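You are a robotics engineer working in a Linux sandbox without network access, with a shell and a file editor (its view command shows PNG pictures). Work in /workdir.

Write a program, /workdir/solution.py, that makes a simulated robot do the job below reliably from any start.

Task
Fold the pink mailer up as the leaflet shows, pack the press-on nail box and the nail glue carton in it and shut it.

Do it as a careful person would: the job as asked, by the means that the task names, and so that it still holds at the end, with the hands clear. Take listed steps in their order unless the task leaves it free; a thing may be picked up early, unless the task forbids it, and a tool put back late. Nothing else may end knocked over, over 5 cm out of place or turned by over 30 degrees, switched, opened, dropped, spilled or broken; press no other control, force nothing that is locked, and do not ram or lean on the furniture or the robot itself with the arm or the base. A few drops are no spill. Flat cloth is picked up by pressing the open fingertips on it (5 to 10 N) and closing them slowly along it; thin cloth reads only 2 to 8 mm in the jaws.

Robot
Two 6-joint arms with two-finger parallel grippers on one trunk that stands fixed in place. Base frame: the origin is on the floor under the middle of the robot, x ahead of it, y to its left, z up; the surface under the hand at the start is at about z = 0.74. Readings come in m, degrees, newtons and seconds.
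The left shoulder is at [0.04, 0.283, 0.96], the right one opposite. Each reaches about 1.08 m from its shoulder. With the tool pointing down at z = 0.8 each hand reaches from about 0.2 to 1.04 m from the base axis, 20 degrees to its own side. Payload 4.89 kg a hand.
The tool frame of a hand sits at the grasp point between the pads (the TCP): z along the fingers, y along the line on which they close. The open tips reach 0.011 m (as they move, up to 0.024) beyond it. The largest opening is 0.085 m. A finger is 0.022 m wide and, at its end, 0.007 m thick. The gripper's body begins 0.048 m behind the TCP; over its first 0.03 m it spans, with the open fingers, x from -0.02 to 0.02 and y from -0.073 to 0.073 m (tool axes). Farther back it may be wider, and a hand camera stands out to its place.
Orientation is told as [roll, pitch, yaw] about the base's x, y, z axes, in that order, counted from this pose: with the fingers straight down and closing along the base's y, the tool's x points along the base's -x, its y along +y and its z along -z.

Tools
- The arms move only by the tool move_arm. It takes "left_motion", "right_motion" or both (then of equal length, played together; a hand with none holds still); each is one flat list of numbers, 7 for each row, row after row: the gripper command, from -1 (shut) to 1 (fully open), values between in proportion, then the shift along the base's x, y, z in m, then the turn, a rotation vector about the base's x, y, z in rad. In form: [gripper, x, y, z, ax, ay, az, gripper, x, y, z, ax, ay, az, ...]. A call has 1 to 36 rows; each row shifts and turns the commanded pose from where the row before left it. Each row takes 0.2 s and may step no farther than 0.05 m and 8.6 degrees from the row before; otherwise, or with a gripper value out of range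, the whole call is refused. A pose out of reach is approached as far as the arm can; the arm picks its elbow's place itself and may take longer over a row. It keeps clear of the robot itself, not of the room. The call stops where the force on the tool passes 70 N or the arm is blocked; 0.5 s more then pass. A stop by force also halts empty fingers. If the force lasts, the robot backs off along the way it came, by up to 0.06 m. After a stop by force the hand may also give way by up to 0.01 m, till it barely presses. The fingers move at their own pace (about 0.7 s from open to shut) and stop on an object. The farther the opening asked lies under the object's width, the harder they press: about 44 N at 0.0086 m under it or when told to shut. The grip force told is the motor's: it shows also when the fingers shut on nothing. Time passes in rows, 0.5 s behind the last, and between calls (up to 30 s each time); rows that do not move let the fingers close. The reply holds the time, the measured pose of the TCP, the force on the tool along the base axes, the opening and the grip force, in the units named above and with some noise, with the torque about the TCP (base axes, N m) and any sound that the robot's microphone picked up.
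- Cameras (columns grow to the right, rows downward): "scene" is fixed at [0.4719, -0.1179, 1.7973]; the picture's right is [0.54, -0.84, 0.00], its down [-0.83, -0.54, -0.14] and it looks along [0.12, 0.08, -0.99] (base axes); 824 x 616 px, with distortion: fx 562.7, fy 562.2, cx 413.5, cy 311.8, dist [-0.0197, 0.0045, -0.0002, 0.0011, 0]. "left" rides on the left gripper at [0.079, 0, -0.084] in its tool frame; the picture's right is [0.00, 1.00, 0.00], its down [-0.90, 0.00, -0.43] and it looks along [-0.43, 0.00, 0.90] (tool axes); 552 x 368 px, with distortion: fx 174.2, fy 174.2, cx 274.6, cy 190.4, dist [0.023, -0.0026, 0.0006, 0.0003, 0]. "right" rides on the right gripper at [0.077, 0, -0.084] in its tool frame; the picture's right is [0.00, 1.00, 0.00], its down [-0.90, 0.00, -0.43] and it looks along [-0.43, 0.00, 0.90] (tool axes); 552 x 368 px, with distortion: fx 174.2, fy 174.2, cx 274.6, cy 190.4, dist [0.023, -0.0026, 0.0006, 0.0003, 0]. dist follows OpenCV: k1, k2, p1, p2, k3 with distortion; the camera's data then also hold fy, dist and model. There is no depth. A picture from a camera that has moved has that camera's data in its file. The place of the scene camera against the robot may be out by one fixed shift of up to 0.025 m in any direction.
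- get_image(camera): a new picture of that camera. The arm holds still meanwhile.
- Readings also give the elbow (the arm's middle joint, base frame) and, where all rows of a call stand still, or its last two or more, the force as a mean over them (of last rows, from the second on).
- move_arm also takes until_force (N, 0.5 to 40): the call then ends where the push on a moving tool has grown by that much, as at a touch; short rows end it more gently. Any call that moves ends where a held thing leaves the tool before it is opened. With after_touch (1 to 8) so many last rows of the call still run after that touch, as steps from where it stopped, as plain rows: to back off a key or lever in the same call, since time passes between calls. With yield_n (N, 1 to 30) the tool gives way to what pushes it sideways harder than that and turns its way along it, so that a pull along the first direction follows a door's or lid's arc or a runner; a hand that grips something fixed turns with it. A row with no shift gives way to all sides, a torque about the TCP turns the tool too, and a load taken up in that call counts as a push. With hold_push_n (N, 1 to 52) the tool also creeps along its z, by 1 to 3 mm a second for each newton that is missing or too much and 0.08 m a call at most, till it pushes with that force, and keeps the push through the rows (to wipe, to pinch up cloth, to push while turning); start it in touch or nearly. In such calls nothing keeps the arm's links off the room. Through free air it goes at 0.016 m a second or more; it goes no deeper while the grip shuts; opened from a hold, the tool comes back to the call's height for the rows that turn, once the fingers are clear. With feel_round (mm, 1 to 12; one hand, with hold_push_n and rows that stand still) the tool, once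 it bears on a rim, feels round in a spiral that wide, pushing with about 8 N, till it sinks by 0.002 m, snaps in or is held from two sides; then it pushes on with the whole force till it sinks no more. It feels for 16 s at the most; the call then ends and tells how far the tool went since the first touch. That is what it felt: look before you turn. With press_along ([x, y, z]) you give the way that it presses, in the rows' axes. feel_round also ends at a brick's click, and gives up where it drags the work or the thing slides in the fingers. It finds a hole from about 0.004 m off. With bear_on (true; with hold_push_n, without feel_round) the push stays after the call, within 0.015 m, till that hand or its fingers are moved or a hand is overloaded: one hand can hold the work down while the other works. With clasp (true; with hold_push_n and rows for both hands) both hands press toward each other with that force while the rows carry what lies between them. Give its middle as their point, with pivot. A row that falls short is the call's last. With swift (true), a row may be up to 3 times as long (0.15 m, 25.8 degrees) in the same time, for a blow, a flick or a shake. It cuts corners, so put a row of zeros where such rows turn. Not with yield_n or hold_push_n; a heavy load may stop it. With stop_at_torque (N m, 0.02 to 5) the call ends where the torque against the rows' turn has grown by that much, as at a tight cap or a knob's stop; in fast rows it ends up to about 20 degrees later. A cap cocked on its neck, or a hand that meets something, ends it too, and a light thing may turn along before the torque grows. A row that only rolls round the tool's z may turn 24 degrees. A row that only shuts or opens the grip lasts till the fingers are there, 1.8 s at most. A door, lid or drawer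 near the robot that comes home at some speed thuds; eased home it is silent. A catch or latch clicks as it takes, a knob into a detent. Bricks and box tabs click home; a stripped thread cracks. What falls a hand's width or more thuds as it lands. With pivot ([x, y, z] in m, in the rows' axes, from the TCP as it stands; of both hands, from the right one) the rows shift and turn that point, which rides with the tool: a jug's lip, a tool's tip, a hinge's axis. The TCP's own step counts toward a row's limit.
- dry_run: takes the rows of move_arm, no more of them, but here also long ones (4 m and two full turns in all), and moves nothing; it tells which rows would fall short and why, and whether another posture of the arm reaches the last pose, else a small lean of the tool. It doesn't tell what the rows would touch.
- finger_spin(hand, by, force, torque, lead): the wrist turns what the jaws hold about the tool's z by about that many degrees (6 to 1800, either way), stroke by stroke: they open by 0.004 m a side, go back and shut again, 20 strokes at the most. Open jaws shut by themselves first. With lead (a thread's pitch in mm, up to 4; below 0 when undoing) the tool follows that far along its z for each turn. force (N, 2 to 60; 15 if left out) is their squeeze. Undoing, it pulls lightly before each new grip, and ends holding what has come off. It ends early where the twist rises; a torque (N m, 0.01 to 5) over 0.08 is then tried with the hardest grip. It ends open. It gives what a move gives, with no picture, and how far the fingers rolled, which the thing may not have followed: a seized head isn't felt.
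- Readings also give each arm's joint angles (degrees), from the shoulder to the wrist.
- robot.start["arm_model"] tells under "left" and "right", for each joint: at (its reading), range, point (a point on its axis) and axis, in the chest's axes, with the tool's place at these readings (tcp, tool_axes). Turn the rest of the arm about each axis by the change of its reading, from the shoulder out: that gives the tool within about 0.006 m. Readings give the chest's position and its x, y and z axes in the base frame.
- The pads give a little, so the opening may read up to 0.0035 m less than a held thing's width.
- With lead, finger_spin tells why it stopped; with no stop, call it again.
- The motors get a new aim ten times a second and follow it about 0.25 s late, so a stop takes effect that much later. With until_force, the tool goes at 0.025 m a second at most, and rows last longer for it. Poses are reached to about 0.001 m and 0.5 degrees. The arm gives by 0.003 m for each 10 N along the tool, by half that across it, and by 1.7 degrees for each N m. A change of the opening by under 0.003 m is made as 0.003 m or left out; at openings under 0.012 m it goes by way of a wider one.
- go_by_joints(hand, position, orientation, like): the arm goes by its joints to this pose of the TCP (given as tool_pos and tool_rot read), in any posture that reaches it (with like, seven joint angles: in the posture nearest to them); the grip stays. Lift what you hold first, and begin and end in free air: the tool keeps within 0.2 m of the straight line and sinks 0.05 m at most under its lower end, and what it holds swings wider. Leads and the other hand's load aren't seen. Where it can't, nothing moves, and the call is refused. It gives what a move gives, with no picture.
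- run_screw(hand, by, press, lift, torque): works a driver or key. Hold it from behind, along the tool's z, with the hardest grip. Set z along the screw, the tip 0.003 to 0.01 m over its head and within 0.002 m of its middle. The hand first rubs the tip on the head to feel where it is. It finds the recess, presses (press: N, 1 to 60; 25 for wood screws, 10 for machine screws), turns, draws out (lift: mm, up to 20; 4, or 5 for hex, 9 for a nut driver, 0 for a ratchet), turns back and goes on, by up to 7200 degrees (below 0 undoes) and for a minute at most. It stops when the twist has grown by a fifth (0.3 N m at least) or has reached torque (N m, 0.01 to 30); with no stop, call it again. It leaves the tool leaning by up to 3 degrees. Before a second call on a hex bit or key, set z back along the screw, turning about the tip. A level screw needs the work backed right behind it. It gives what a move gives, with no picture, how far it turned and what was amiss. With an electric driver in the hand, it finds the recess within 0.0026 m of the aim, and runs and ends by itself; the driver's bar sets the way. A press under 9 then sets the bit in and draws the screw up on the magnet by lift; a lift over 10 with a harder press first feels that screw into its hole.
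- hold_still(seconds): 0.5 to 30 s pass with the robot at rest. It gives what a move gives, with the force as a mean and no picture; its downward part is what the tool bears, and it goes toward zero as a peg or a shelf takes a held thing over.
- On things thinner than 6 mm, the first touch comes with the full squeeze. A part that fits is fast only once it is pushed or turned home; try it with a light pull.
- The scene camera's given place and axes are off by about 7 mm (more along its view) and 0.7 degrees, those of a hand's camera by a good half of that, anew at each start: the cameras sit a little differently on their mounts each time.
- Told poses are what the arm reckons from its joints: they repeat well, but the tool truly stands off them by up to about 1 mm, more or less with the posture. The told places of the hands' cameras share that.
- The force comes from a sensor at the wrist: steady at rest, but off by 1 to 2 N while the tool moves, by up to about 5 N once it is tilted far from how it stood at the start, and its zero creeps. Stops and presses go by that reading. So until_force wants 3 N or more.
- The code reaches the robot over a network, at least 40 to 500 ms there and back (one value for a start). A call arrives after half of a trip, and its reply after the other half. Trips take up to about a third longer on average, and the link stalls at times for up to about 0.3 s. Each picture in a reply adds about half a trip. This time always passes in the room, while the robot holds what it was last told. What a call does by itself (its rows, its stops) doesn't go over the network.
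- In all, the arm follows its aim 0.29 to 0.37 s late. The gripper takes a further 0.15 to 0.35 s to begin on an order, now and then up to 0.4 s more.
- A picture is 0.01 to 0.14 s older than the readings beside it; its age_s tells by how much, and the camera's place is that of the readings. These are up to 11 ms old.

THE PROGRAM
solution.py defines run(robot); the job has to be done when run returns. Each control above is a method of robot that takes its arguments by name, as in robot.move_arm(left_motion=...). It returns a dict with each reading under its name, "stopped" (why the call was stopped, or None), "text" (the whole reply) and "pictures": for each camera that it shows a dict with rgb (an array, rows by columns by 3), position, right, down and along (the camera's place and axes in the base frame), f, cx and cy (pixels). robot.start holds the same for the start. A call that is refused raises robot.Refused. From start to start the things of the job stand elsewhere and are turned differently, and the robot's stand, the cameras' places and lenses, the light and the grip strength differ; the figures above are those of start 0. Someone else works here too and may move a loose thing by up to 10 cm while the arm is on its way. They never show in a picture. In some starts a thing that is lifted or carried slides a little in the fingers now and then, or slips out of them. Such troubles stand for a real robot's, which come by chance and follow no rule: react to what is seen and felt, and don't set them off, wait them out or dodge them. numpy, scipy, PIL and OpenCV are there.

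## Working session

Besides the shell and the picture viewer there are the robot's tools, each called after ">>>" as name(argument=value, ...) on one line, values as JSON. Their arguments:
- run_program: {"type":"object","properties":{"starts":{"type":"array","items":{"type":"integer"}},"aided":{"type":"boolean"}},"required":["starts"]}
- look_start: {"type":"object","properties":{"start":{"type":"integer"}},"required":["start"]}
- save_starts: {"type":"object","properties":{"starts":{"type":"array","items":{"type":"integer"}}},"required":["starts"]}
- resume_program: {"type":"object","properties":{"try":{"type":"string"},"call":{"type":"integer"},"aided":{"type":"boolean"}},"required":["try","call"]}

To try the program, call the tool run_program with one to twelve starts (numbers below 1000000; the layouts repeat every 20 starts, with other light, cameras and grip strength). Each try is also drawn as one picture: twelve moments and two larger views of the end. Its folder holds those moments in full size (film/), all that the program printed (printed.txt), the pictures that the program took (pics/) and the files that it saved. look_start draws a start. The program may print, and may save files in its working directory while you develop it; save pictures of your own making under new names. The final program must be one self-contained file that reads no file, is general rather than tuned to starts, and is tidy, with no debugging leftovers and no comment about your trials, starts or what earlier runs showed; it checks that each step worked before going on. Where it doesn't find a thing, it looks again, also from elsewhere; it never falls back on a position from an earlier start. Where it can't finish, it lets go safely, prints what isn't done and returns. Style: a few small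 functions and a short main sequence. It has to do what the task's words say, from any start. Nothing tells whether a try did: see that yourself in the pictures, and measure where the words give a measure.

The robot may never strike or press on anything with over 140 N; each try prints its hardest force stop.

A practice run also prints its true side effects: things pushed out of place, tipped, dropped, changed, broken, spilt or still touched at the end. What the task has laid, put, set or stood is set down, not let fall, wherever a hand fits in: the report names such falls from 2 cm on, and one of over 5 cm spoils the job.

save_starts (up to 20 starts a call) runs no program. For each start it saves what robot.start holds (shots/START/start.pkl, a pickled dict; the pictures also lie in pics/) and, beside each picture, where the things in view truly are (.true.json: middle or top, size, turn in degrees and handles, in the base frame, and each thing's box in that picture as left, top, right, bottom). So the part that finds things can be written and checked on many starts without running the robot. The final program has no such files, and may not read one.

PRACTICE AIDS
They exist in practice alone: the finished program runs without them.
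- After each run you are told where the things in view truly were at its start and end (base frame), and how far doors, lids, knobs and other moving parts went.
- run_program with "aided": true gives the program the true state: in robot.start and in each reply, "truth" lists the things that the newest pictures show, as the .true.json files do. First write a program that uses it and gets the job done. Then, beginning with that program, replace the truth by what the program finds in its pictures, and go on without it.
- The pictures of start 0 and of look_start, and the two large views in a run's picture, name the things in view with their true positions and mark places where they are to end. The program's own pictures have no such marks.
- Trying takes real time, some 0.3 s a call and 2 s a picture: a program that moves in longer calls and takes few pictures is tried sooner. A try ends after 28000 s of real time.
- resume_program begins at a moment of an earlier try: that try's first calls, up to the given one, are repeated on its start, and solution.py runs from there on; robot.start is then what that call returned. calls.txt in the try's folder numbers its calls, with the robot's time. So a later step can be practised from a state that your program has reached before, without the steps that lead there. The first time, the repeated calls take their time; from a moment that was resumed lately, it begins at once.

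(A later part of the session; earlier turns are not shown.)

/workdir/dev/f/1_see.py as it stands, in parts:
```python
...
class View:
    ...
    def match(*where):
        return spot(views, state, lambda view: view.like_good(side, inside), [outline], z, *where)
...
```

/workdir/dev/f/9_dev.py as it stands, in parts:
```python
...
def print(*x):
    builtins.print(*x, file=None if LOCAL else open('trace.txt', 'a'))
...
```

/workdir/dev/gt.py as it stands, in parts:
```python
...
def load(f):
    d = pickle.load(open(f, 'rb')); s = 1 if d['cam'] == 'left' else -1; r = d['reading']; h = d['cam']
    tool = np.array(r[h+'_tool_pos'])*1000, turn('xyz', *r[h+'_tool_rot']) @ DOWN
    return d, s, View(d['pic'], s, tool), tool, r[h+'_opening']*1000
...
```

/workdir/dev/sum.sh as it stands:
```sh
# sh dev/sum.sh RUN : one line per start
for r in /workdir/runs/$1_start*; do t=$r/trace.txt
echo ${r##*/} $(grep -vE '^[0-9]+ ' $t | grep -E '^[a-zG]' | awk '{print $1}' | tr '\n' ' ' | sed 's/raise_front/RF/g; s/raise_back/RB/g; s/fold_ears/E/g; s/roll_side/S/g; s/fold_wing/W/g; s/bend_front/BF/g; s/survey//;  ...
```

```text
truly, parts that move: pink mailer left front ear turns from 90 (shut) to 0 (open) degrees: -0 at the start, -0 to 89.8 on the way, 89.5 at the end; pink mailer left inner wall turns from 90 (shut) to 0 (open) degrees: 0 at the start, 0 to 109 on the way, 87.2 at the end; pink mailer left wall top turns from 90 (shut) to 0 (open) degrees: 0 at the start, 0 to 99.3 on the way, 92.1 at the end; pink mailer right lid wing turns from 90 (shut) to 0 (open) degrees: 0 at the start, 0 to 172 on the way, 91.3 at the end; pink mailer left outer wall turns from 90 (shut) to 0 (open) degrees: -0 at the start, -0 to 90.3 on the way, 89.5 at the end; pink mailer tuck flap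 turns from 90 (shut) to 0 (open) degrees: -0 at the start, -2 to 108.9 on the way, 88.2 at the end; pink mailer lid turns from 90 (shut) to 0 (open) degrees: -0 at the start, -34.5 to 91.3 on the way, 91.3 at the end; pink mailer right back ear turns from 90 (shut) to 0 (open) degrees: 0 at the start, 0 to 90 on the way, 89.5 at the end

start 100: the program ran to its end; ended at 529 s after 220 calls; force stops 0; side effects: none; picture: runs/038_start100/film.png
truly, at the start (base frame, m): pink mailer middle [0.596, -0.043, 0.741], turned -95.0 degrees; press-on nail box middle [0.676, 0.312, 0.748], turned 112.0 degrees; pink mailer inside top [0.6, -0.044, 0.743], turned -95.0 degrees; nail glue carton middle [0.676, -0.412, 0.748], turned -113.0 degrees; pink mailer right inner wall middle [0.581, -0.231, 0.741], turned to 0.0 degrees (shut 90.0, open 0.0); pink mailer right wall top middle [0.583, -0.199, 0.741], turned to 0.0 degrees (shut 90.0, open 0.0); pink mailer right back ear middle [0.668, -0.163, 0.741], turned to 0.0 degrees (shut 90.0, open 0.0); pink mailer right outer wall middle [0.586, -0.166, 0.741], turned to -0.0 degrees (shut 90.0, open 0.0); pink mailer right lid wing middle [0.753, -0.16, 0.741], turned to 0.0 degrees (shut 90.0, open 0.0); pink mailer right front ear middle [0.505, -0.15, 0.741], turned to -0.0 degrees (shut 90.0, open 0.0); pink mailer left inner wall middle [0.611, 0.144, 0.741], turned to 0.0 degrees (shut 90.0, open 0.0); pink mailer back wall middle [0.679, -0.05, 0.741], turned to -0.0 degrees (shut 90.0, open 0.0); pink mailer left wall top middle [0.608, 0.112, 0.741], turned to 0.0 degrees (shut 90.0, open 0.0); pink mailer lid middle [0.761, -0.057, 0.741], turned to -0.0 degrees (shut 90.0, open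 0.0); pink mailer left outer wall middle [0.606, 0.079, 0.741], turned to -0.0 degrees (shut 90.0, open 0.0); pink mailer front wall middle [0.513, -0.037, 0.741], turned to 0.0 degrees (shut 90.0, open 0.0)
truly, at the end (base frame, m): pink mailer middle [0.537, -0.045, 0.741], turned -91.0 degrees; pink mailer left wall top middle [0.539, 0.046, 0.801], turned to 87.0 degrees (shut 90.0, open 0.0); pink mailer right wall top middle [0.535, -0.135, 0.801], turned to 80.9 degrees (shut 90.0, open 0.0); pink mailer left lid wing middle [0.54, 0.037, 0.777], turned to 91.5 degrees (shut 90.0, open 0.0); pink mailer right lid wing middle [0.536, -0.126, 0.777], turned to 91.7 degrees (shut 90.0, open 0.0); pink mailer left outer wall middle [0.539, 0.049, 0.771], turned to 89.5 degrees (shut 90.0, open 0.0); pink mailer left inner wall middle [0.539, 0.042, 0.772], turned to 92.3 degrees (shut 90.0, open 0.0); pink mailer right inner wall middle [0.535, -0.131, 0.773], turned to 98.4 degrees (shut 90.0, open 0.0); pink mailer right outer wall middle [0.535, -0.138, 0.771], turned to 89.6 degrees (shut 90.0, open 0.0); pink mailer lid middle [0.538, -0.045, 0.798], turned to 91.3 degrees (shut 90.0, open 0.0); pink mailer front wall middle [0.483, -0.043, 0.771], turned to 89.2 degrees (shut 90.0, open 0.0); pink mailer tuck flap middle [0.486, -0.043, 0.77], turned to 88.2 degrees (shut 90.0, open 0.0); pink mailer back wall middle [0.591, -0.046, 0.771], turned to 91.2 degrees (shut 90.0, open 0.0)
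truly, parts that move: pink mailer right inner wall turns from 90 (shut) to 0 (open) degrees: 0 at the start, 0 to 109.8 on the way, 98.4 at the end; pink mailer right wall top turns from 90 (shut) to 0 (open) degrees: 0 at the start, 0 to 85 on the way, 80.9 at the end; pink mailer right back ear turns from 90 (shut) to 0 (open) degrees: 0 at the start, 0 to 90 on the way, 89.6 at the end; pink mailer right outer wall turns from 90 (shut) to 0 (open) degrees: -0 at the start, -0 to 90.4 on the way, 89.6 at the end; pink mailer right lid wing turns from 90 (shut) to 0 (open) degrees: 0 at the start, 0 to 172 on the way, 91.7 at the end; pink mailer right front ear turns from 90 (shut) to 0 (open) degrees: -0 at the start, -0 to 89.9 on the way, 89.5 at the end; pink mailer left inner wall turns from 90 (shut) to 0 (open) degrees: 0 at the start, 0 to 108.5 on the way, 92.3 at the end; pink mailer back wall turns from 90 (shut) to 0 (open) degrees: -0 at the start, -0 to 124.9 on the way, 91.2 at the end

start 103: the program ran to its end; ended at 577 s after 232 calls; force stops 0; side effects: none; picture: runs/038_start103/film.png
truly, at the start (base frame, m): pink mailer middle [0.555, -0.053, 0.741], turned -91.0 degrees; press-on nail box middle [0.632, 0.285, 0.748], turned -138.0 degrees; pink mailer inside top [0.559, -0.053, 0.743], turned -91.0 degrees; nail glue carton middle [0.606, -0.356, 0.748], turned 172.0 degrees; pink mailer right inner wall middle [0.551, -0.241, 0.741], turned to 0.0 degrees (shut 90.0, open 0.0); pink mailer right wall top middle [0.552, -0.209, 0.741], turned to 0.0 degrees (shut 90.0, open 0.0); pink mailer right outer wall middle [0.553, -0.176, 0.741], turned to -0.0 degrees (shut 90.0, open 0.0); pink mailer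 right back ear middle [0.635, -0.168, 0.741], turned to 0.0 degrees (shut 90.0, open 0.0); pink mailer right lid wing middle [0.719, -0.16, 0.741], turned to 0.0 degrees (shut 90.0, open 0.0); pink mailer right front ear middle [0.471, -0.165, 0.741], turned to -0.0 degrees (shut 90.0, open 0.0); pink mailer left inner wall middle [0.559, 0.135, 0.741], turned to 0.0 degrees (shut 90.0, open 0.0); pink mailer left wall top middle [0.558, 0.103, 0.741], turned to 0.0 degrees (shut 90.0, open 0.0); pink mailer back wall middle [0.639, -0.054, 0.741], turned to -0.0 degrees (shut 90.0, open 0.0); pink mailer left outer wall middle [0.558, 0.07, 0.741], turned to -0.0 degrees (shut 90.0, open 0.0); pink mailer left back ear middle [0.64, 0.059, 0.741], turned to 0.0 degrees (shut 90.0, open 0.0); pink mailer lid middle [0.721, -0.056, 0.741], turned to -0.0 degrees (shut 90.0, open 0.0)
truly, at the end (base frame, m): pink mailer right wall top middle [0.517, -0.114, 0.801], turned to 89.6 degrees (shut 90.0, open 0.0); pink mailer left wall top middle [0.529, 0.066, 0.8], turned to 91.6 degrees (shut 90.0, open 0.0); pink mailer right lid wing middle [0.518, -0.106, 0.777], turned to 91.7 degrees (shut 90.0, open 0.0); pink mailer left lid wing middle [0.529, 0.057, 0.777], turned to 92.0 degrees (shut 90.0, open 0.0); pink mailer right outer wall middle [0.517, -0.118, 0.771], turned to 89.5 degrees (shut 90.0, open 0.0); pink mailer right inner wall middle [0.517, -0.111, 0.772], turned to 89.7 degrees (shut 90.0, open 0.0); pink mailer left outer wall middle [0.529, 0.069, 0.771], turned to 89.5 degrees (shut 90.0, open 0.0); pink mailer left inner wall middle [0.529, 0.062, 0.771], turned to 87.7 degrees (shut 90.0, open 0.0); pink mailer lid middle [0.523, -0.024,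 0.798], turned to 91.3 degrees (shut 90.0, open 0.0); pink mailer front wall middle [0.469, -0.021, 0.771], turned to 89.2 degrees (shut 90.0, open 0.0); pink mailer tuck flap middle [0.472, -0.021, 0.77], turned to 88.3 degrees (shut 90.0, open 0.0); pink mailer back wall middle [0.576, -0.028, 0.771], turned to 91.2 degrees (shut 90.0, open 0.0)
truly, parts that move: pink mailer right inner wall turns from 90 (shut) to 0 (open) degrees: 0 at the start, 0 to 110.8 on the way, 89.7 at the end; pink mailer right wall top turns from 90 (shut) to 0 (open) degrees: 0 at the start, 0 to 93.9 on the way, 89.6 at the end; pink mailer right outer wall turns from 90 (shut) to 0 (open) degrees: -0 at the start, -0 to 90.4 on the way, 89.5 at the end; pink mailer right back ear turns from 90 (shut) to 0 (open) degrees: 0 at the start, 0 to 90.5 on the way, 89.5 at the end; pink mailer right lid wing turns from 90 (shut) to 0 (open) degrees: 0 at the start, 0 to 172 on the way, 91.7 at the end; pink mailer right front ear turns from 90 (shut) to 0 (open) degrees: -0 at the start, -0.1 to 90.5 on the way, 89.5 at the end; pink mailer left inner wall turns from 90 (shut) to 0 (open) degrees: 0 at the start, 0 to 114.3 on the way, 87.7 at the end; pink mailer left wall top turns from 90 (shut) to 0 (open) degrees: 0 at the start, 0 to 99 on the way, 91.6 at the end

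start 109: the program ran to its end; ended at 570 s after 272 calls; force stops 0; side effects: none; picture: runs/038_start109/film.png
truly, at the start (base frame, m): pink mailer middle [0.503, -0.051, 0.741], turned -90.0 degrees; press-on nail box middle [0.596, 0.233, 0.748], turned 58.0 degrees; pink mailer inside top [0.507, -0.051, 0.743], turned -90.0 degrees; nail glue carton middle [0.575, -0.335, 0.748], turned -110.0 degrees; pink mailer left inner wall middle [0.504, 0.137, 0.741], turned to 0.0 degrees (shut 90.0, open 0.0); pink mailer right inner wall middle [0.502, -0.239, 0.741], turned to 0.0 degrees (shut 90.0, open 0.0); pink mailer left wall top middle [0.504, 0.105, 0.741], turned to 0.0 degrees (shut 90.0, open 0.0); pink mailer right back ear middle [0.584, -0.165, 0.741], turned to 0.0 degrees (shut 90.0, open 0.0); pink mailer right wall top middle [0.502, -0.207, 0.741], turned to 0.0 degrees (shut 90.0, open 0.0); pink mailer left outer wall middle [0.503, 0.072, 0.741], turned to -0.0 degrees (shut 90.0, open 0.0); pink mailer right outer wall middle [0.502, -0.174, 0.741], turned to -0.0 degrees (shut 90.0, open 0.0); pink mailer left back ear middle [0.585, 0.063, 0.741], turned to 0.0 degrees (shut 90.0, open 0.0); pink mailer right lid wing middle [0.668, -0.155, 0.741], turned to 0.0 degrees (shut 90.0, open 0.0); pink mailer left front ear middle [0.421, 0.063, 0.741], turned to -0.0 degrees (shut 90.0, open 0.0); pink mailer left lid wing middle [0.669, 0.052, 0.741], turned to 0.0 degrees (shut 90.0, open 0.0); pink mailer right front ear middle [0.42, -0.164, 0.741], turned to -0.0 degrees (shut 90.0, open 0.0)
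truly, at the end (base frame, m): pink mailer left wall top middle [0.507, 0.045, 0.801], turned to 85.2 degrees (shut 90.0, open 0.0); pink mailer right wall top middle [0.509, -0.135, 0.801], turned to 89.8 degrees (shut 90.0, open 0.0); pink mailer left lid wing middle [0.507, 0.037, 0.777], turned to 90.7 degrees (shut 90.0, open 0.0); pink mailer right lid wing middle [0.509, -0.127, 0.777], turned to 90.7 degrees (shut 90.0, open 0.0); pink mailer left inner wall middle [0.507, 0.042, 0.772], turned to 94.1 degrees (shut 90.0, open 0.0); pink mailer left outer wall middle [0.507, 0.049, 0.771], turned to 89.5 degrees (shut 90.0, open 0.0); pink mailer right outer wall middle [0.509, -0.138, 0.771], turned to 89.5 degrees (shut 90.0, open 0.0); pink mailer right inner wall middle [0.509, -0.131, 0.772], turned to 89.5 degrees (shut 90.0, open 0.0); pink mailer lid middle [0.508, -0.045, 0.798], turned to 91.3 degrees (shut 90.0, open 0.0); pink mailer front wall middle [0.453, -0.045, 0.771], turned to 89.2 degrees (shut 90.0, open 0.0); pink mailer tuck flap middle [0.456, -0.045, 0.77], turned to 88.3 degrees (shut 90.0, open 0.0); pink mailer back wall middle [0.561, -0.044, 0.771], turned to 91.2 degrees (shut 90.0, open 0.0)
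truly, parts that move: pink mailer left inner wall turns from 90 (shut) to 0 (open) degrees: 0 at the start, 0 to 108.3 on the way, 94.1 at the end; pink mailer right inner wall turns from 90 (shut) to 0 (open) degrees: 0 at the start, 0 to 114.5 on the way, 89.5 at the end; pink mailer left wall top turns from 90 (shut) to 0 (open) degrees: 0 at the start, 0 to 99.5 on the way, 85.2 at the end; pink mailer right back ear turns from 90 (shut) to 0 (open) degrees: 0 at the start, 0 to 89.8 on the way, 89.5 at the end; pink mailer right wall top turns from 90 (shut) to 0 (open) degrees: 0 at the start, 0 to 91 on the way, 89.8 at the end; pink mailer left outer wall turns from 90 (shut) to 0 (open) degrees: -0 at the start, -0 to 90.4 on the way, 89.5 at the end; pink mailer right outer wall turns from 90 (shut) to 0 (open) degrees: -0 at the start, -0 to 90.3 on the way, 89.5 at the end; pink mailer left back ear turns from 90 (shut) to 0 (open) degrees: 0 at the start, 0 to 90 on the way, 89.5 at the end

start 111: the program ran to its end; ended at 551 s after 219 calls; force stops 0; side effects: none; picture: runs/038_start111/film.png
truly, at the start (base frame, m): pink mailer middle [0.421, 0.067, 0.741], turned -136.0 degrees; press-on nail box middle [0.488, 0.385, 0.748], turned 128.0 degrees; pink mailer inside top [0.424, 0.064, 0.743], turned -136.0 degrees; nail glue carton middle [0.473, -0.238, 0.748], turned -92.0 degrees; pink mailer tuck flap middle [0.59, -0.109, 0.741], turned to -0.0 degrees (shut 90.0, open 0.0); pink mailer lid middle [0.536, -0.053, 0.741], turned to -0.0 degrees (shut 90.0, open 0.0); pink mailer left lid wing middle [0.611, 0.019, 0.741], turned to 0.0 degrees (shut 90.0, open 0.0); pink mailer right lid wing middle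 [0.462, -0.125, 0.741], turned to 0.0 degrees (shut 90.0, open 0.0); pink mailer back wall middle [0.479, 0.006, 0.741], turned to -0.0 degrees (shut 90.0, open 0.0); pink mailer left front ear middle [0.446, 0.205, 0.741], turned to -0.0 degrees (shut 90.0, open 0.0); pink mailer left back ear middle [0.56, 0.086, 0.741], turned to 0.0 degrees (shut 90.0, open 0.0); pink mailer left inner wall middle [0.556, 0.197, 0.741], turned to 0.0 degrees (shut 90.0, open 0.0); pink mailer right back ear middle [0.396, -0.071, 0.741], turned to 0.0 degrees (shut 90.0, open 0.0); pink mailer left wall top middle [0.533, 0.175, 0.741], turned to 0.0 degrees (shut 90.0, open 0.0); pink mailer left outer wall middle [0.51, 0.152, 0.741], turned to -0.0 degrees (shut 90.0, open 0.0); leaflet middle [0.813, 0.124, 0.873], turned -97.0 degrees
truly, at the end (base frame, m): pink mailer left wall top middle [0.501, 0.166, 0.801], turned to 87.3 degrees (shut 90.0, open 0.0); pink mailer right wall top middle [0.504, -0.014, 0.801], turned to 85.8 degrees (shut 90.0, open 0.0); pink mailer left lid wing middle [0.502, 0.157, 0.777], turned to 91.8 degrees (shut 90.0, open 0.0); pink mailer right lid wing middle [0.505, -0.005, 0.777], turned to 91.7 degrees (shut 90.0, open 0.0); pink mailer left outer wall middle [0.501, 0.17, 0.771], turned to 89.5 degrees (shut 90.0, open 0.0); pink mailer left inner wall middle [0.501, 0.162, 0.772], turned to 92.0 degrees (shut 90.0, open 0.0); pink mailer right inner wall middle [0.504, -0.01, 0.772], turned to 93.5 degrees (shut 90.0, open 0.0); pink mailer right outer wall middle [0.504, -0.018, 0.771], turned to 89.5 degrees (shut 90.0, open 0.0); pink mailer lid middle [0.503, 0.076, 0.798], turned to 91.3 degrees (shut 90.0, open 0.0); pink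 mailer front wall middle [0.448, 0.075, 0.771], turned to 89.2 degrees (shut 90.0, open 0.0); pink mailer tuck flap middle [0.451, 0.075, 0.77], turned to 88.2 degrees (shut 90.0, open 0.0); pink mailer back wall middle [0.556, 0.077, 0.771], turned to 91.2 degrees (shut 90.0, open 0.0); leaflet middle [0.813, 0.124, 0.873], turned -97.0 degrees
truly, parts that move: pink mailer tuck flap turns from 90 (shut) to 0 (open) degrees: -0 at the start, -1.6 to 110.6 on the way, 88.2 at the end; pink mailer lid turns from 90 (shut) to 0 (open) degrees: -0 at the start, -34.9 to 91.3 on the way, 91.3 at the end; pink mailer left lid wing turns from 90 (shut) to 0 (open) degrees: 0 at the start, 0 to 172 on the way, 91.8 at the end; pink mailer right lid wing turns from 90 (shut) to 0 (open) degrees: 0 at the start, -1.3 to 172 on the way, 91.7 at the end; pink mailer back wall turns from 90 (shut) to 0 (open) degrees: -0 at the start, -0 to 124.7 on the way, 91.2 at the end; pink mailer left front ear turns from 90 (shut) to 0 (open) degrees: -0 at the start, -0 to 90 on the way, 89.5 at the end; pink mailer left back ear turns from 90 (shut) to 0 (open) degrees: 0 at the start, 0 to 90 on the way, 89.5 at the end; pink mailer left inner wall turns from 90 (shut) to 0 (open) degrees: 0 at the start, 0 to 105.3 on the way, 92 at the end

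start 104: the program ran to its end; ended at 510 s after 222 calls; force stops 0; side effects: none; picture: runs/038_start104/film.png
truly, at the start (base frame, m): pink mailer middle [0.514, -0.122, 0.741], turned -41.0 degrees; press-on nail box middle [0.584, 0.261, 0.748], turned -110.0 degrees; pink mailer inside top [0.517, -0.119, 0.743], turned -41.0 degrees; nail glue carton middle [0.556, -0.378, 0.748], turned -64.0 degrees; pink mailer left lid wing middle [0.545, 0.071, 0.741], turned to 0.0 degrees (shut 90.0, open 0.0); pink mailer left back ear middle [0.482, 0.014, 0.741], turned to 0.0 degrees (shut 90.0, open 0.0); pink mailer lid middle [0.623, 0.003, 0.741], turned to -0.0 degrees (shut 90.0, open 0.0); pink mailer tuck flap middle [0.674, 0.062, 0.741], turned to -0.0 degrees (shut 90.0, open 0.0); pink mailer back wall middle [0.569, -0.059, 0.741], turned to -0.0 degrees (shut 90.0, open 0.0); pink mailer left outer wall middle [0.421, -0.042, 0.741], turned to -0.0 degrees (shut 90.0, open 0.0); pink mailer left wall top middle [0.396, -0.02, 0.741], turned to 0.0 degrees (shut 90.0, open 0.0); pink mailer left inner wall middle [0.372, 0.001, 0.741], turned to 0.0 degrees (shut 90.0, open 0.0); pink mailer right lid wing middle [0.701, -0.064, 0.741], turned to 0.0 degrees (shut 90.0, open 0.0); pink mailer right back ear middle [0.654, -0.134, 0.741], turned to 0.0 degrees (shut 90.0, open 0.0); pink mailer right front ear middle [0.547, -0.259, 0.741], turned to -0.0 degrees (shut 90.0, open 0.0); pink mailer right inner wall middle [0.657, -0.245, 0.741], turned to 0.0 degrees (shut 90.0, open 0.0)
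truly, at the end (base frame, m): pink mailer left wall top middle [0.497, 0.04, 0.8], turned to 90.8 degrees (shut 90.0, open 0.0); pink mailer right wall top middle [0.498, -0.14, 0.8], turned to 91.1 degrees (shut 90.0, open 0.0); pink mailer left lid wing middle [0.498, 0.032, 0.777], turned to 91.1 degrees (shut 90.0, open 0.0); pink mailer right lid wing middle [0.499, -0.132, 0.777], turned to 90.5 degrees (shut 90.0, open 0.0); pink mailer left outer wall middle [0.497, 0.044, 0.771], turned to 89.5 degrees (shut 90.0, open 0.0); pink mailer right outer wall middle [0.498, -0.143, 0.771], turned to 89.5 degrees (shut 90.0, open 0.0); pink mailer left inner wall middle [0.497, 0.036, 0.771], turned to 88.5 degrees (shut 90.0, open 0.0); pink mailer right inner wall middle [0.498, -0.136, 0.771], turned to 88.2 degrees (shut 90.0, open 0.0); pink mailer lid middle [0.498, -0.05, 0.798], turned to 91.2 degrees (shut 90.0, open 0.0); pink mailer front wall middle [0.443, -0.05, 0.771], turned to 89.2 degrees (shut 90.0, open 0.0); pink mailer tuck flap middle [0.446, -0.05, 0.77], turned to 88.3 degrees (shut 90.0, open 0.0); pink mailer back wall middle [0.551, -0.05, 0.771], turned to 91.2 degrees (shut 90.0, open 0.0)
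truly, parts that move: pink mailer left lid wing turns from 90 (shut) to 0 (open) degrees: 0 at the start, -4.1 to 172 on the way, 91.1 at the end; pink mailer left back ear turns from 90 (shut) to 0 (open) degrees: 0 at the start, 0 to 92.3 on the way, 89.5 at the end; pink mailer lid turns from 90 (shut) to 0 (open) degrees: -0 at the start, -32.9 to 91.3 on the way, 91.2 at the end; pink mailer tuck flap turns from 90 (shut) to 0 (open) degrees: -0 at the start, -1.4 to 114.5 on the way, 88.3 at the end; pink mailer back wall turns from 90 (shut) to 0 (open) degrees: -0 at the start, -0 to 124.3 on the way, 91.2 at the end; pink mailer left outer wall turns from 90 (shut) to 0 (open) degrees: -0 at the start, -0 to 90.5 on the way, 89.5 at the end; pink mailer left wall top turns from 90 (shut) to 0 (open) degrees: 0 at the start, 0 to 98.9 on the way, 90.8 at the end; pink mailer left inner wall turns from 90 (shut) to 0 (open) degrees: 0 at the start, 0 to 112.4 on the way, 88.5 at the end

start 108: the program ran to its end; ended at 565 s after 226 calls; force stops 1, the hardest at 70 N; side effects: none; picture: runs/038_start108/film.png
truly, at the start (base frame, m): pink mailer middle [0.513, 0.084, 0.741], turned -103.0 degrees; press-on nail box middle [0.588, 0.399, 0.748], turned -31.0 degrees; pink mailer inside top [0.517, 0.083, 0.743], turned -103.0 degrees; nail glue carton middle [0.536, -0.312, 0.748], turned 171.0 degrees; pink mailer right back ear middle [0.567, -0.045, 0.741], turned to 0.0 degrees (shut 90.0, open 0.0); pink mailer right lid wing middle [0.651, -0.055, 0.741], turned to 0.0 degrees (shut 90.0, open 0.0); pink mailer right inner wall middle [0.47, -0.099, 0.741], turned to 0.0 degrees (shut 90.0, open 0.0); pink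 mailer right wall top middle [0.477, -0.068, 0.741], turned to 0.0 degrees (shut 90.0, open 0.0); pink mailer left inner wall middle [0.556, 0.267, 0.741], turned to 0.0 degrees (shut 90.0, open 0.0); pink mailer right outer wall middle [0.485, -0.036, 0.741], turned to -0.0 degrees (shut 90.0, open 0.0); pink mailer left wall top middle [0.549, 0.236, 0.741], turned to 0.0 degrees (shut 90.0, open 0.0); pink mailer left outer wall middle [0.541, 0.204, 0.741], turned to -0.0 degrees (shut 90.0, open 0.0); pink mailer left front ear middle [0.459, 0.213, 0.741], turned to -0.0 degrees (shut 90.0, open 0.0); pink mailer lid middle [0.674, 0.046, 0.741], turned to -0.0 degrees (shut 90.0, open 0.0); pink mailer back wall middle [0.594, 0.065, 0.741], turned to -0.0 degrees (shut 90.0, open 0.0); pink mailer left back ear middle [0.619, 0.176, 0.741], turned to 0.0 degrees (shut 90.0, open 0.0)
truly, at the end (base frame, m): pink mailer right wall top middle [0.504, -0.04, 0.8], turned to 91.1 degrees (shut 90.0, open 0.0); pink mailer left wall top middle [0.525, 0.139, 0.8], turned to 92.7 degrees (shut 90.0, open 0.0); pink mailer right lid wing middle [0.506, -0.031, 0.777], turned to 91.8 degrees (shut 90.0, open 0.0); pink mailer right outer wall middle [0.504, -0.043, 0.771], turned to 89.5 degrees (shut 90.0, open 0.0); pink mailer right inner wall middle [0.504, -0.036, 0.771], turned to 88.2 degrees (shut 90.0, open 0.0); pink mailer left lid wing middle [0.525, 0.13, 0.777], turned to 91.7 degrees (shut 90.0, open 0.0); pink mailer left outer wall middle [0.526, 0.142, 0.771], turned to 89.5 degrees (shut 90.0, open 0.0); pink mailer lid middle [0.515, 0.049, 0.798], turned to 91.3 degrees (shut 90.0, open 0.0); pink mailer left inner wall middle [0.525, 0.135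, 0.771], turned to 86.7 degrees (shut 90.0, open 0.0); pink mailer front wall middle [0.461, 0.056, 0.771], turned to 89.2 degrees (shut 90.0, open 0.0); pink mailer tuck flap middle [0.464, 0.056, 0.77], turned to 88.3 degrees (shut 90.0, open 0.0); pink mailer back wall middle [0.568, 0.043, 0.771], turned to 91.2 degrees (shut 90.0, open 0.0)
truly, parts that move: pink mailer right back ear turns from 90 (shut) to 0 (open) degrees: 0 at the start, 0 to 90 on the way, 89.5 at the end; pink mailer right lid wing turns from 90 (shut) to 0 (open) degrees: 0 at the start, -2 to 172 on the way, 91.8 at the end; pink mailer right inner wall turns from 90 (shut) to 0 (open) degrees: 0 at the start, 0 to 100.2 on the way, 88.2 at the end; pink mailer right wall top turns from 90 (shut) to 0 (open) degrees: 0 at the start, 0 to 98.2 on the way, 91.1 at the end; pink mailer left inner wall turns from 90 (shut) to 0 (open) degrees: 0 at the start, 0 to 118.5 on the way, 86.7 at the end; pink mailer right outer wall turns from 90 (shut) to 0 (open) degrees: -0 at the start, -0 to 90.4 on the way, 89.5 at the end; pink mailer left wall top turns from 90 (shut) to 0 (open) degrees: 0 at the start, 0 to 94 on the way, 92.7 at the end; pink mailer left outer wall turns from 90 (shut) to 0 (open) degrees: -0 at the start, -0 to 90.4 on the way, 89.5 at the end
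```

```bash
cd /workdir; sh dev/sum.sh 038 | sed 's/press:[0-9]*/P/g; s/lock_side:[0-9]*/L/g'; grep -h -E 'STOP|: ' runs/038_start*/trace.txt | grep -v 'left the tool' | grep -vE '^[0-9]+ ' | cut -c1-160; grep -B6 -A12 'passed its limit' runs/038_start108/trace.txt | cut -c1-170 | head -40
```

```text
038_start100 RF .. S-1. S-1 S1 OK | T | P L | short 0 thud 0 [3,52,0] [-1,23,87] q0.86
038_start101 RF .. S-1. S-1 S1 OK | F F T | L P | short 0 thud 0 [3,52,-4] [-4,24,-89] q0.88
038_start103 RF .. S-1. S-1 S1 OK | T | L P | short 0 thud 0 [2,51,-2] [1,27,89] q0.89
038_start104 RF .. S-1. S-1 S1 OK | T | P P | short 0 thud 0 [2,50,-2] [-0,25,-90] q0.88
038_start106 RF .. S1. S1 S-1 OK | T | P L | short 0 thud 0 [-4,50,-0] [-3,24,89] q0.90
038_start108 RF .. S1. S: S1 press_home1 S-1 OK | T | P L | short 0 thud 0 [2,55,-1] [1,25,88] q0.89
038_start109 RF RF .. S-1. S-1 S1 lean_lid pack-1 pack: pack1 pack1 W1 W-1 shut. shut | F F F F F T | P P | short 0 thud 1 [6,50,-1] [-1,29,-87] q0.90
038_start111 RF .. S1. S1 S-1 OK | T | L P | short 0 thud 0 [-1,49,-1] [-3,26,90] q0.80
038_start112 RF .. S1. S1 S-1 OK | F F T | L L | short 0 thud 0 [7,49,-0] [-0,29,87] q0.90
038_start114 RF RF .. S1. S1 S-1 OK | F F F F T | P L | short 0 thud 0 [5,54,-4] [1,25,88] q0.85
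038_start116 RF .. S1. S1 S1 S-1 OK | F F T | P P | short 0 thud 0 [-1,49,-1] [-2,26,89] q0.88
038_start119 RF .. S-1. S-1 S1 OK | T | L L | short 0 thud 0 [3,50,-1] [-1,26,-88] q0.91
 STOP 112 press:444 stopped in row 3 (left hand): the force on the tool passed its limit at 70 N (the readings
roll_side: stopped in row 3 (left hand): the force on the tool passed its limit at 70 N (the readings are from after the stop); the commanded pose is now the me
pack: the press-on nail box is not in the jaws
106 lock_side:691 t272.4 | F[-2,4,4] o11.6 g14 | F[0,0,10] o32.0 g0
107 press:444 t274.3 | F[-4,6,30] o11.2 g14 | F[1,0,9] o32.0 g0
108 press:444 t275.8 | F[-1,5,24] o11.2 g14 | F[0,0,9] o32.0 g0
109 press:444 t277.4 | F[-3,7,43] o11.2 g15 | F[0,0,10] o32.0 g0
110 press:444 t278.9 | F[-1,6,51] o11.6 g15 | F[0,0,9] o32.0 g0 heard: click, click
111 press:444 t280.4 | F[4,4,48] o11.6 g15 | F[-1,1,10] o32.0 g0
112 press:444 t282.5 | F[-2,2,9] o11.2 g14 | F[-2,-1,4] o31.6 g0 stops so far: 1, the hardest at 70 N stopped in row 3 (left hand): the force on the tool passed its limit
 STOP 112 press:444 stopped in row 3 (left hand): the force on the tool passed its limit at 70 N (the readings
roll_side: stopped in row 3 (left hand): the force on the tool passed its limit at 70 N (the readings are from after the stop); the commanded pose is now the measured one
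113 back_off:976 t286.4 | F[1,1,1] o31.2 g0 | F[0,1,5] o31.2 g0 stops so far: 1, the hardest at 70 N
114 back_off:976 t290.2 | F[1,0,1] o31.2 g0 | F[0,0,-1] o51.6 g0 stops so far: 1, the hardest at 70 N
115 views_from:393 t292.4 | F[0,1,1] o85.2 g0 | F[-2,0,1] o85.2 g0 stops so far: 1, the hardest at 70 N
roll_side1 c117 p22 t292 CLICK 502,49,-5 q0.93 [] F92 B86 lO89 lT58
118 press_ridge:672 t297.6 | F[1,1,1] o0.0 g20 | F[-1,0,1] o85.2 g0 stops so far: 1, the hardest at 70 N
119 press_ridge:674 t300.4 | F[0,0,1] o0.0 g20 | F[-1,0,1] o85.2 g0 stops so far: 1, the hardest at 70 N
120 press:444 t302.5 | F[-7,1,30] o0.0 g15 | F[-2,0,1] o85.2 g0 stops so far: 1, the hardest at 70 N
121 press:444 t304.1 | F[-8,1,40] o0.0 g15 | F[-2,0,1] o85.2 g0 stops so far: 1, the hardest at 70 N
122 press:444 t305.4 | F[-10,1,46] o0.0 g15 | F[-1,0,1] o85.2 g0 stops so far: 1, the hardest at 70 N
123 press_ridge:676 t308.9 | F[0,1,0] o0.0 g20 | F[-2,0,1] o85.2 g0 stops so far: 1, the hardest at 70 N
124 press_ridge:677 t310.3 | F[0,0,0] o0.0 g21 | F[-2,0,1] o85.2 g0 stops so far: 1, the hardest at 70 N
125 views_from:393 t312.7 | F[1,1,1] o84.8 g0 | F[-2,0,1] o85.2 g0 stops so far: 1, the hardest at 70 N
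```

View /workdir/runs/038_start112/film.png

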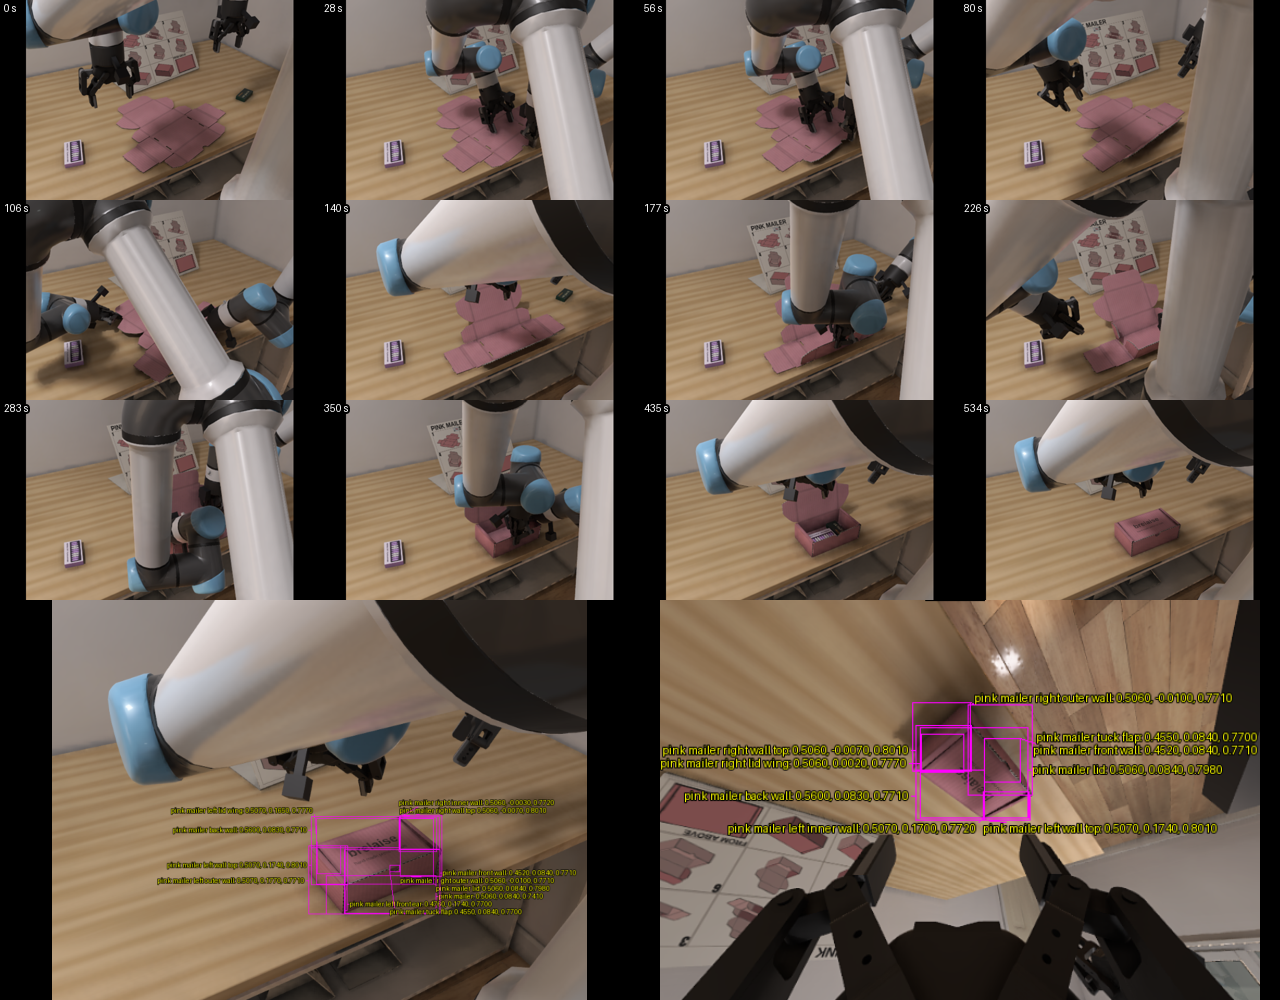

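```bash
cd /workdir; awk '/^pack-1/{f=1} /^fold_wing1/{f=0} f' runs/038_start109/trace.txt | cut -c1-200 | grep -v views_from; cat runs/03[2-8]*/trace.txt | grep -oE 'stopped (in|at|after|while|before)[^;]*' | sed -E 's/[0-9]+/N/g; s/(left|right) hand/X/' | cut -c1-110 | sort | uniq -c | sort -rn | head -12; grep -c ' search' runs/03[2-8]*/trace.txt | grep -v ':0'
python3 - <<'E'
import glob,re,numpy as np
for t in sorted(glob.glob('/workdir/runs/03[2578]_*/trace.txt')):
    last={}
    for l in open(t):
        m=re.match(r'  good(-?1) span(520|130) \S+ \S+ (\[.*?\]|None)',l)
        if m:
            v=eval(m[3])
            if m[2]=='130' and last.get(m[1]) and (v is None or np.hypot(v[0]-last[m[1]][0],v[1]-last[m[1]][1])>9): print(t[14:27],m[1],last[m[1]],v)
            if v: last[m[1]]=v
E
```

```text
pack-1 c207 p34 t428 499,-46,2 q0.94 []
208 seek_good:799 t431.5 | F[0,0,0] o85.2 g0 | F[1,0,0] o85.2 g0
  good1 span520 z17 s2.13 [105.0, 278.0, 57.0] 
210 fetch:814 t434.2 | F[0,0,0] o80.0 g0 | F[0,0,0] o85.2 g0
  good1 span130 z17 s2.21 [103.0, 276.0, 57.0] 
212 fetch:822 t437.6 | F[0,1,1] o53.2 g17 | F[1,0,1] o85.2 g0
213 fetch:824 t438.9 | F[0,1,-1] o53.2 g17 | F[0,0,0] o85.2 g0
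214 put_in:841 t442.5 | F[0,1,0] o50.4 g0 | F[1,0,0] o85.2 g0 heard: thud stopped in row 16 (left hand): the held thing left the tool; the commanded pose is now the measured one
 STOP 214 put_in:841 stopped in row 16 (left hand): the held thing left the tool; the commanded pose is now the
215 put_in:841 t443.8 | F[0,0,0] o50.4 g0 | F[0,0,1] o85.2 g0
pack: the press-on nail box is not in the jaws
216 back_off:976 t446.5 | F[1,0,-1] o70.4 g0 | F[1,0,0] o85.2 g0
217 back_off:976 t448.8 | F[0,0,0] o70.4 g0 | F[0,0,0] o85.2 g0
pack1 c220 p38 t451 THUD 499,-46,2 q0.91 []
221 seek_good:799 t453.7 | F[0,1,0] o85.2 g0 | F[1,0,0] o85.2 g0
  good1 span520 z17 s2.16 [19.0, 215.0, -50.0] 
223 fetch:814 t456.1 | F[0,1,1] o80.4 g0 | F[0,0,0] o85.2 g0
  good1 span130 z17 s1.53 [88.0, 196.0, -50.0] 
225 fetch:814 t457.8 | F[0,0,1] o80.4 g0 | F[0,1,0] o85.2 g0
  good1 span130 z17 s2.01 [106.0, 190.0, -50.0] 
227 fetch:822 t461.6 | F[0,1,0] o53.2 g17 | F[1,1,0] o85.2 g0
228 fetch:824 t462.9 | F[0,1,-1] o53.2 g17 | F[1,0,0] o85.2 g0
229 put_in:841 t464.5 | F[0,1,-1] o53.2 g17 | F[0,0,0] o85.2 g0
230 put_in:843 t466.2 | F[0,0,0] o53.2 g17 | F[0,0,1] o85.2 g0
  good1 span30 z94 s1.72 [-0.0, 31.0, -89.0] 
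232 put_in:848 t469.0 | F[1,0,0] o53.2 g17 | F[0,0,1] o85.2 g0
233 put_in:849 t472.1 | F[0,1,0] o61.2 g0 | F[0,0,0] o85.2 g0
234 pack:862 t474.9 | F[0,1,0] o85.2 g0 | F[0,0,1] o85.2 g0
  good1 span70 z20 s1.89 [-1.0, 29.0, -87.0] 
pack1 c238 p45 t477 504,-44,1 q0.95 []
239 fold_wing:878 t480.9 | F[0,-1,-2] o0.0 g32 | F[0,1,-1] o50.4 g0
240 fold_wing:879 t484.6 | F[-1,0,-3] o0.0 g32 | F[0,1,1] o2.8 g36
241 fold_wing:880 t488.7 | F[-8,3,1] o0.0 g31 | F[7,5,0] o2.8 g37
242 fold_wing:881 t491.8 | F[0,-1,-1] o0.0 g32 | F[1,1,1] o2.8 g37
243 fold_wing:882 t495.3 | F[0,0,-1] o0.0 g32 | F[0,0,0] o30.0 g0
    244 stopped in row N (X): the held thing left the tool
     18 stopped in row N (X): the arm was blocked (forearm on something outside)
     10 stopped in row N (X): the force on the tool passed its limit at N N (the readings are from after the stop)
      5 stopped in row N (X): the arm was blocked
      3 stopped in row N (X): the force on the tool passed its limit at N N (the readings
      1 stopped in row N (X): the force on the tool passed its limit at N N (the reading
      1 stopped in row N (X): the force on the tool passed its limit at N N (the readin
runs/032_start1/trace.txt:1
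runs/032_start11/trace.txt:1
runs/032_start13/trace.txt:6
032_start10/t 1 [122.0, 315.0, 28.0] [83.0, 273.0, 28.0]
032_start10/t 1 [83.0, 273.0, 28.0] [63.0, 251.0, 28.0]
032_start12/t 1 [113.0, 363.0, -12.0] [78.0, 409.0, -14.0]
032_start12/t 1 [78.0, 409.0, -14.0] [68.0, 421.0, -14.0]
032_start2/tr 1 [43.0, 335.0, -61.0] [77.0, 379.0, -64.0]
032_start2/tr 1 [77.0, 379.0, -64.0] [84.0, 389.0, -64.0]
035_start37/t -1 [97.0, 333.0, -88.0] None
035_start37/t -1 [97.0, 333.0, -88.0] None
035_start37/t -1 [97.0, 333.0, -88.0] None
035_start37/t -1 [99.0, 333.0, -88.0] None
035_start37/t -1 [97.0, 333.0, -88.0] None
035_start37/t -1 [97.0, 334.0, -88.0] None
038_start103/ 1 [114.0, 316.0, 45.0] None
038_start103/ 1 [114.0, 316.0, 45.0] None
038_start103/ 1 [114.0, 316.0, 45.0] [185.0, 299.0, 45.0]
038_start109/ 1 [19.0, 215.0, -50.0] [88.0, 196.0, -50.0]
038_start109/ 1 [88.0, 196.0, -50.0] [106.0, 190.0, -50.0]
```

```bash
cd /workdir; cat dev/show.py; python3 - <<'E'
import glob,pickle,cv2,numpy as np
T=[]
for r in sorted(glob.glob('/workdir/runs/038_start*')):
    f=sorted(glob.glob(r+'/log*_pack1_left.pkl'))[-2]; im=pickle.load(open(f,'rb'))['pic']['rgb'][20:290,110:440].copy()
    im=np.uint8(np.clip(im*1.4,0,255)); cv2.putText(im,r[-3:],(4,16),0,.6,(255,255,0),2); T.append(im)
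cv2.imwrite('/workdir/view/a.png',np.vstack([np.hstack(T[i:i+4]) for i in (0,4,8)])[...,::-1])
E
```

```text
import sys, pickle, glob, numpy as np, cv2
ims=[]
for f in sys.argv[2:]:
    for g in sorted(glob.glob(f)):
        im = pickle.load(open(g,'rb'))['pic']['rgb'][..., ::-1].copy() if g.endswith('pkl') else cv2.resize(cv2.imread(g),(552,368))
        cv2.putText(im, g.split('/',1)[1][-40:], (4,14), 0, .45, (0,255,255), 1); ims.append(im)
n=int(sys.argv[1]); ims+= [ims[0]*0]*(-len(ims)%n)
cv2.imwrite('view/a.png', np.vstack([np.hstack(ims[i:i+n]) for i in range(0,len(ims),n)]))
```

View /workdir/view/a.png

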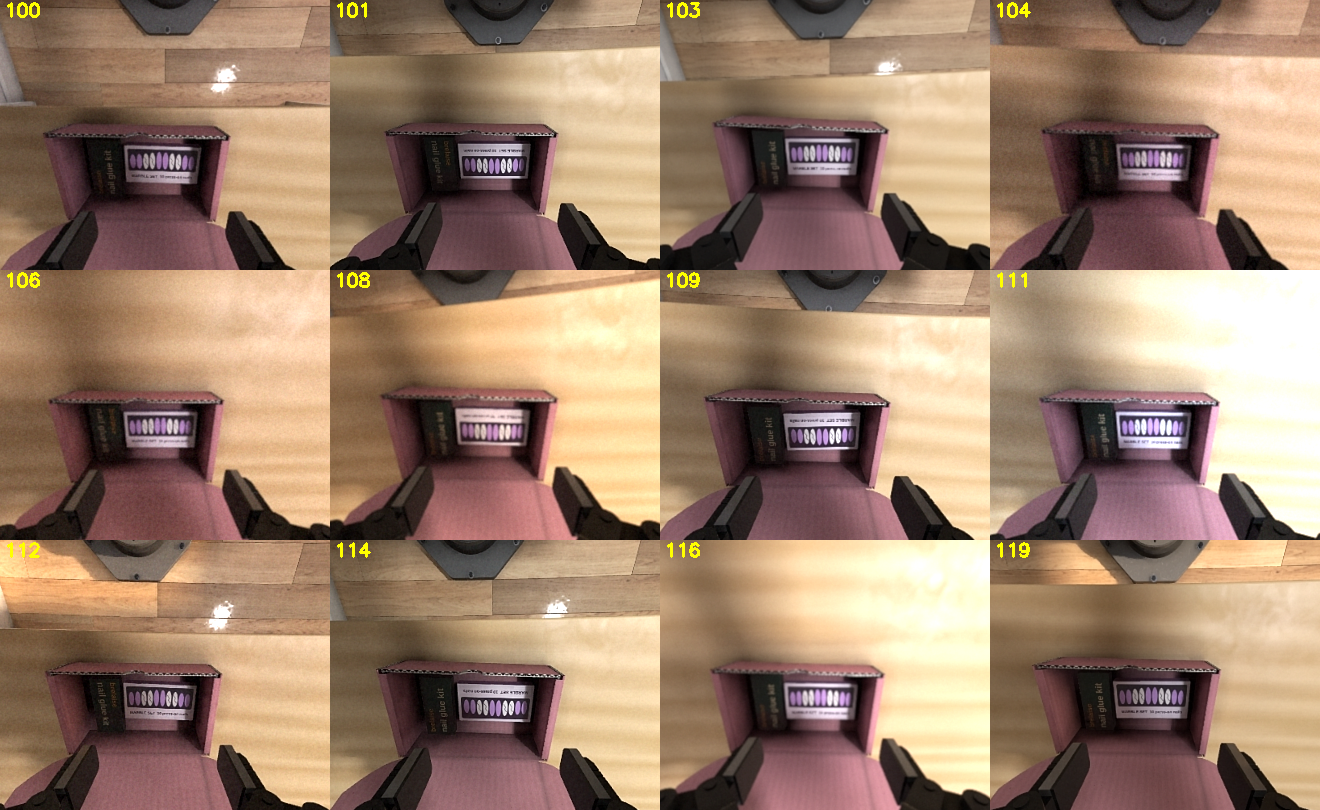

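```bash
cd /workdir; cat runs/03[578]*/trace.txt | grep -oE 'heard: [a-z, ]*' | sort | uniq -c; for r in runs/03[78]_*; do echo -n "${r##*start}:$(grep -oE 'heard: [a-z, ]*' $r/trace.txt | grep -o click | wc -l) "; done; echo
python3 - <<'E'
import glob,pickle,numpy as np
lo=[]
for r in sorted(glob.glob('/workdir/runs/03[578]_start*')):
    m=99
    for f in sorted(glob.glob(r+'/log*.pkl'))[20:]:
        d=pickle.load(open(f,'rb'))
        if d['tag'].startswith(('roll','press_home')): continue
        for s in (1,-1):
            if d['job']['locked'][s]: m=min(m,d['state']['outer',s])
    lo.append(round(m))
print(lo)
E
for r in runs/038_*; do grep -E '^(raise_front|raise_back|bend_front|fold_ears-?1|lean_lid|fold_wing-?1|shut\.?) ' $r/trace.txt | sed -E 's/ c[0-9]+ p.*\[\]//; s/raise_front|raise_back|bend_front|fold_ears-?1|lean_lid|fold_wing-?1//' | tr -d '\n'; echo; done
```

```text
     71 heard: click, click
      1 heard: click, click stops so far
      2 heard: thud stopped in row 
13:4 21:4 22:4 23:4 26:4 30:4 32:4 34:4 35:4 37:4 39:4 44:4 100:4 101:4 103:4 104:4 106:4 108:4 109:4 111:4 112:4 114:4 116:4 119:4 
[88, 88, 88, 88, 88, 88, 88, 88, 88, 88, 88, 88, 88, 88, 88, 88, 88, 87, 88, 88, 88, 88, 88, 88, 88, 88, 88, 88, 88, 87, 88, 88, 87, 87, 88, 87]
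 F51 B60 F67 B51 lFE82 lBE80 rFE81 rBE76 L-10 lW90 rW90shut. B89 L4 tuck57shut L98 tuck88
 F51 B59 F68 B51 lFE81 lBE79 rFE81 rBE77 L-11 lW89 rW89shut. L4 tuck58shut L98 tuck88
 F51 B59 F69 B51 lFE82 lBE81 rFE81 rBE77 L-11 lW90 rW90shut. L4 tuck56shut B90 L98 tuck88
 F50 B60 F66 B52 lFE83 lBE79 rFE82 rBE78 L-11 lW89 rW89shut. L3 tuck57shut L94 tuck83
 F51 B60 F68 B52 rFE82 rBE75 lFE82 lBE79 L-10 lW90 rW91shut. L5 tuck56shut B90 L98 tuck88
 F51 B59 F69 B50 rFE81 rBE78 lFE82 lBE78 L-11 lW90 B89 rW91shut. L4 tuck56shut L90 tuck86
 F49 B59 F67 B51 lFE82 lBE80 rFE80 rBE78 L-11 lW89 rW89shut. L3 tuck57shut L99 tuck88
 F52 B59 F68 B52 rFE82 rBE77 lFE82 lBE81 L-11 lW91 rW90shut. L4 tuck53shut L95 tuck82
 F50 B59 F68 B51 rFE81 rBE79 lFE80 lBE81 L-12 lW89 rW90shut. L4 tuck56shut L95 tuck83
 F50 B59 F68 B50 rFE81 rBE79 lFE82 lBE81 L-12 lW89 rW89shut. L3 tuck57shut L99 tuck88
 F51 B59 F68 B53 rFE81 rBE77 lFE81 lBE79 L-11 lW89 rW89shut. L5 tuck56shut L90 tuck85
 F51 B60 F68 B51 lFE81 lBE78 rFE82 rBE77 L-10 lW90 rW90shut. B89 L4 tuck57shut L99 tuck88
```

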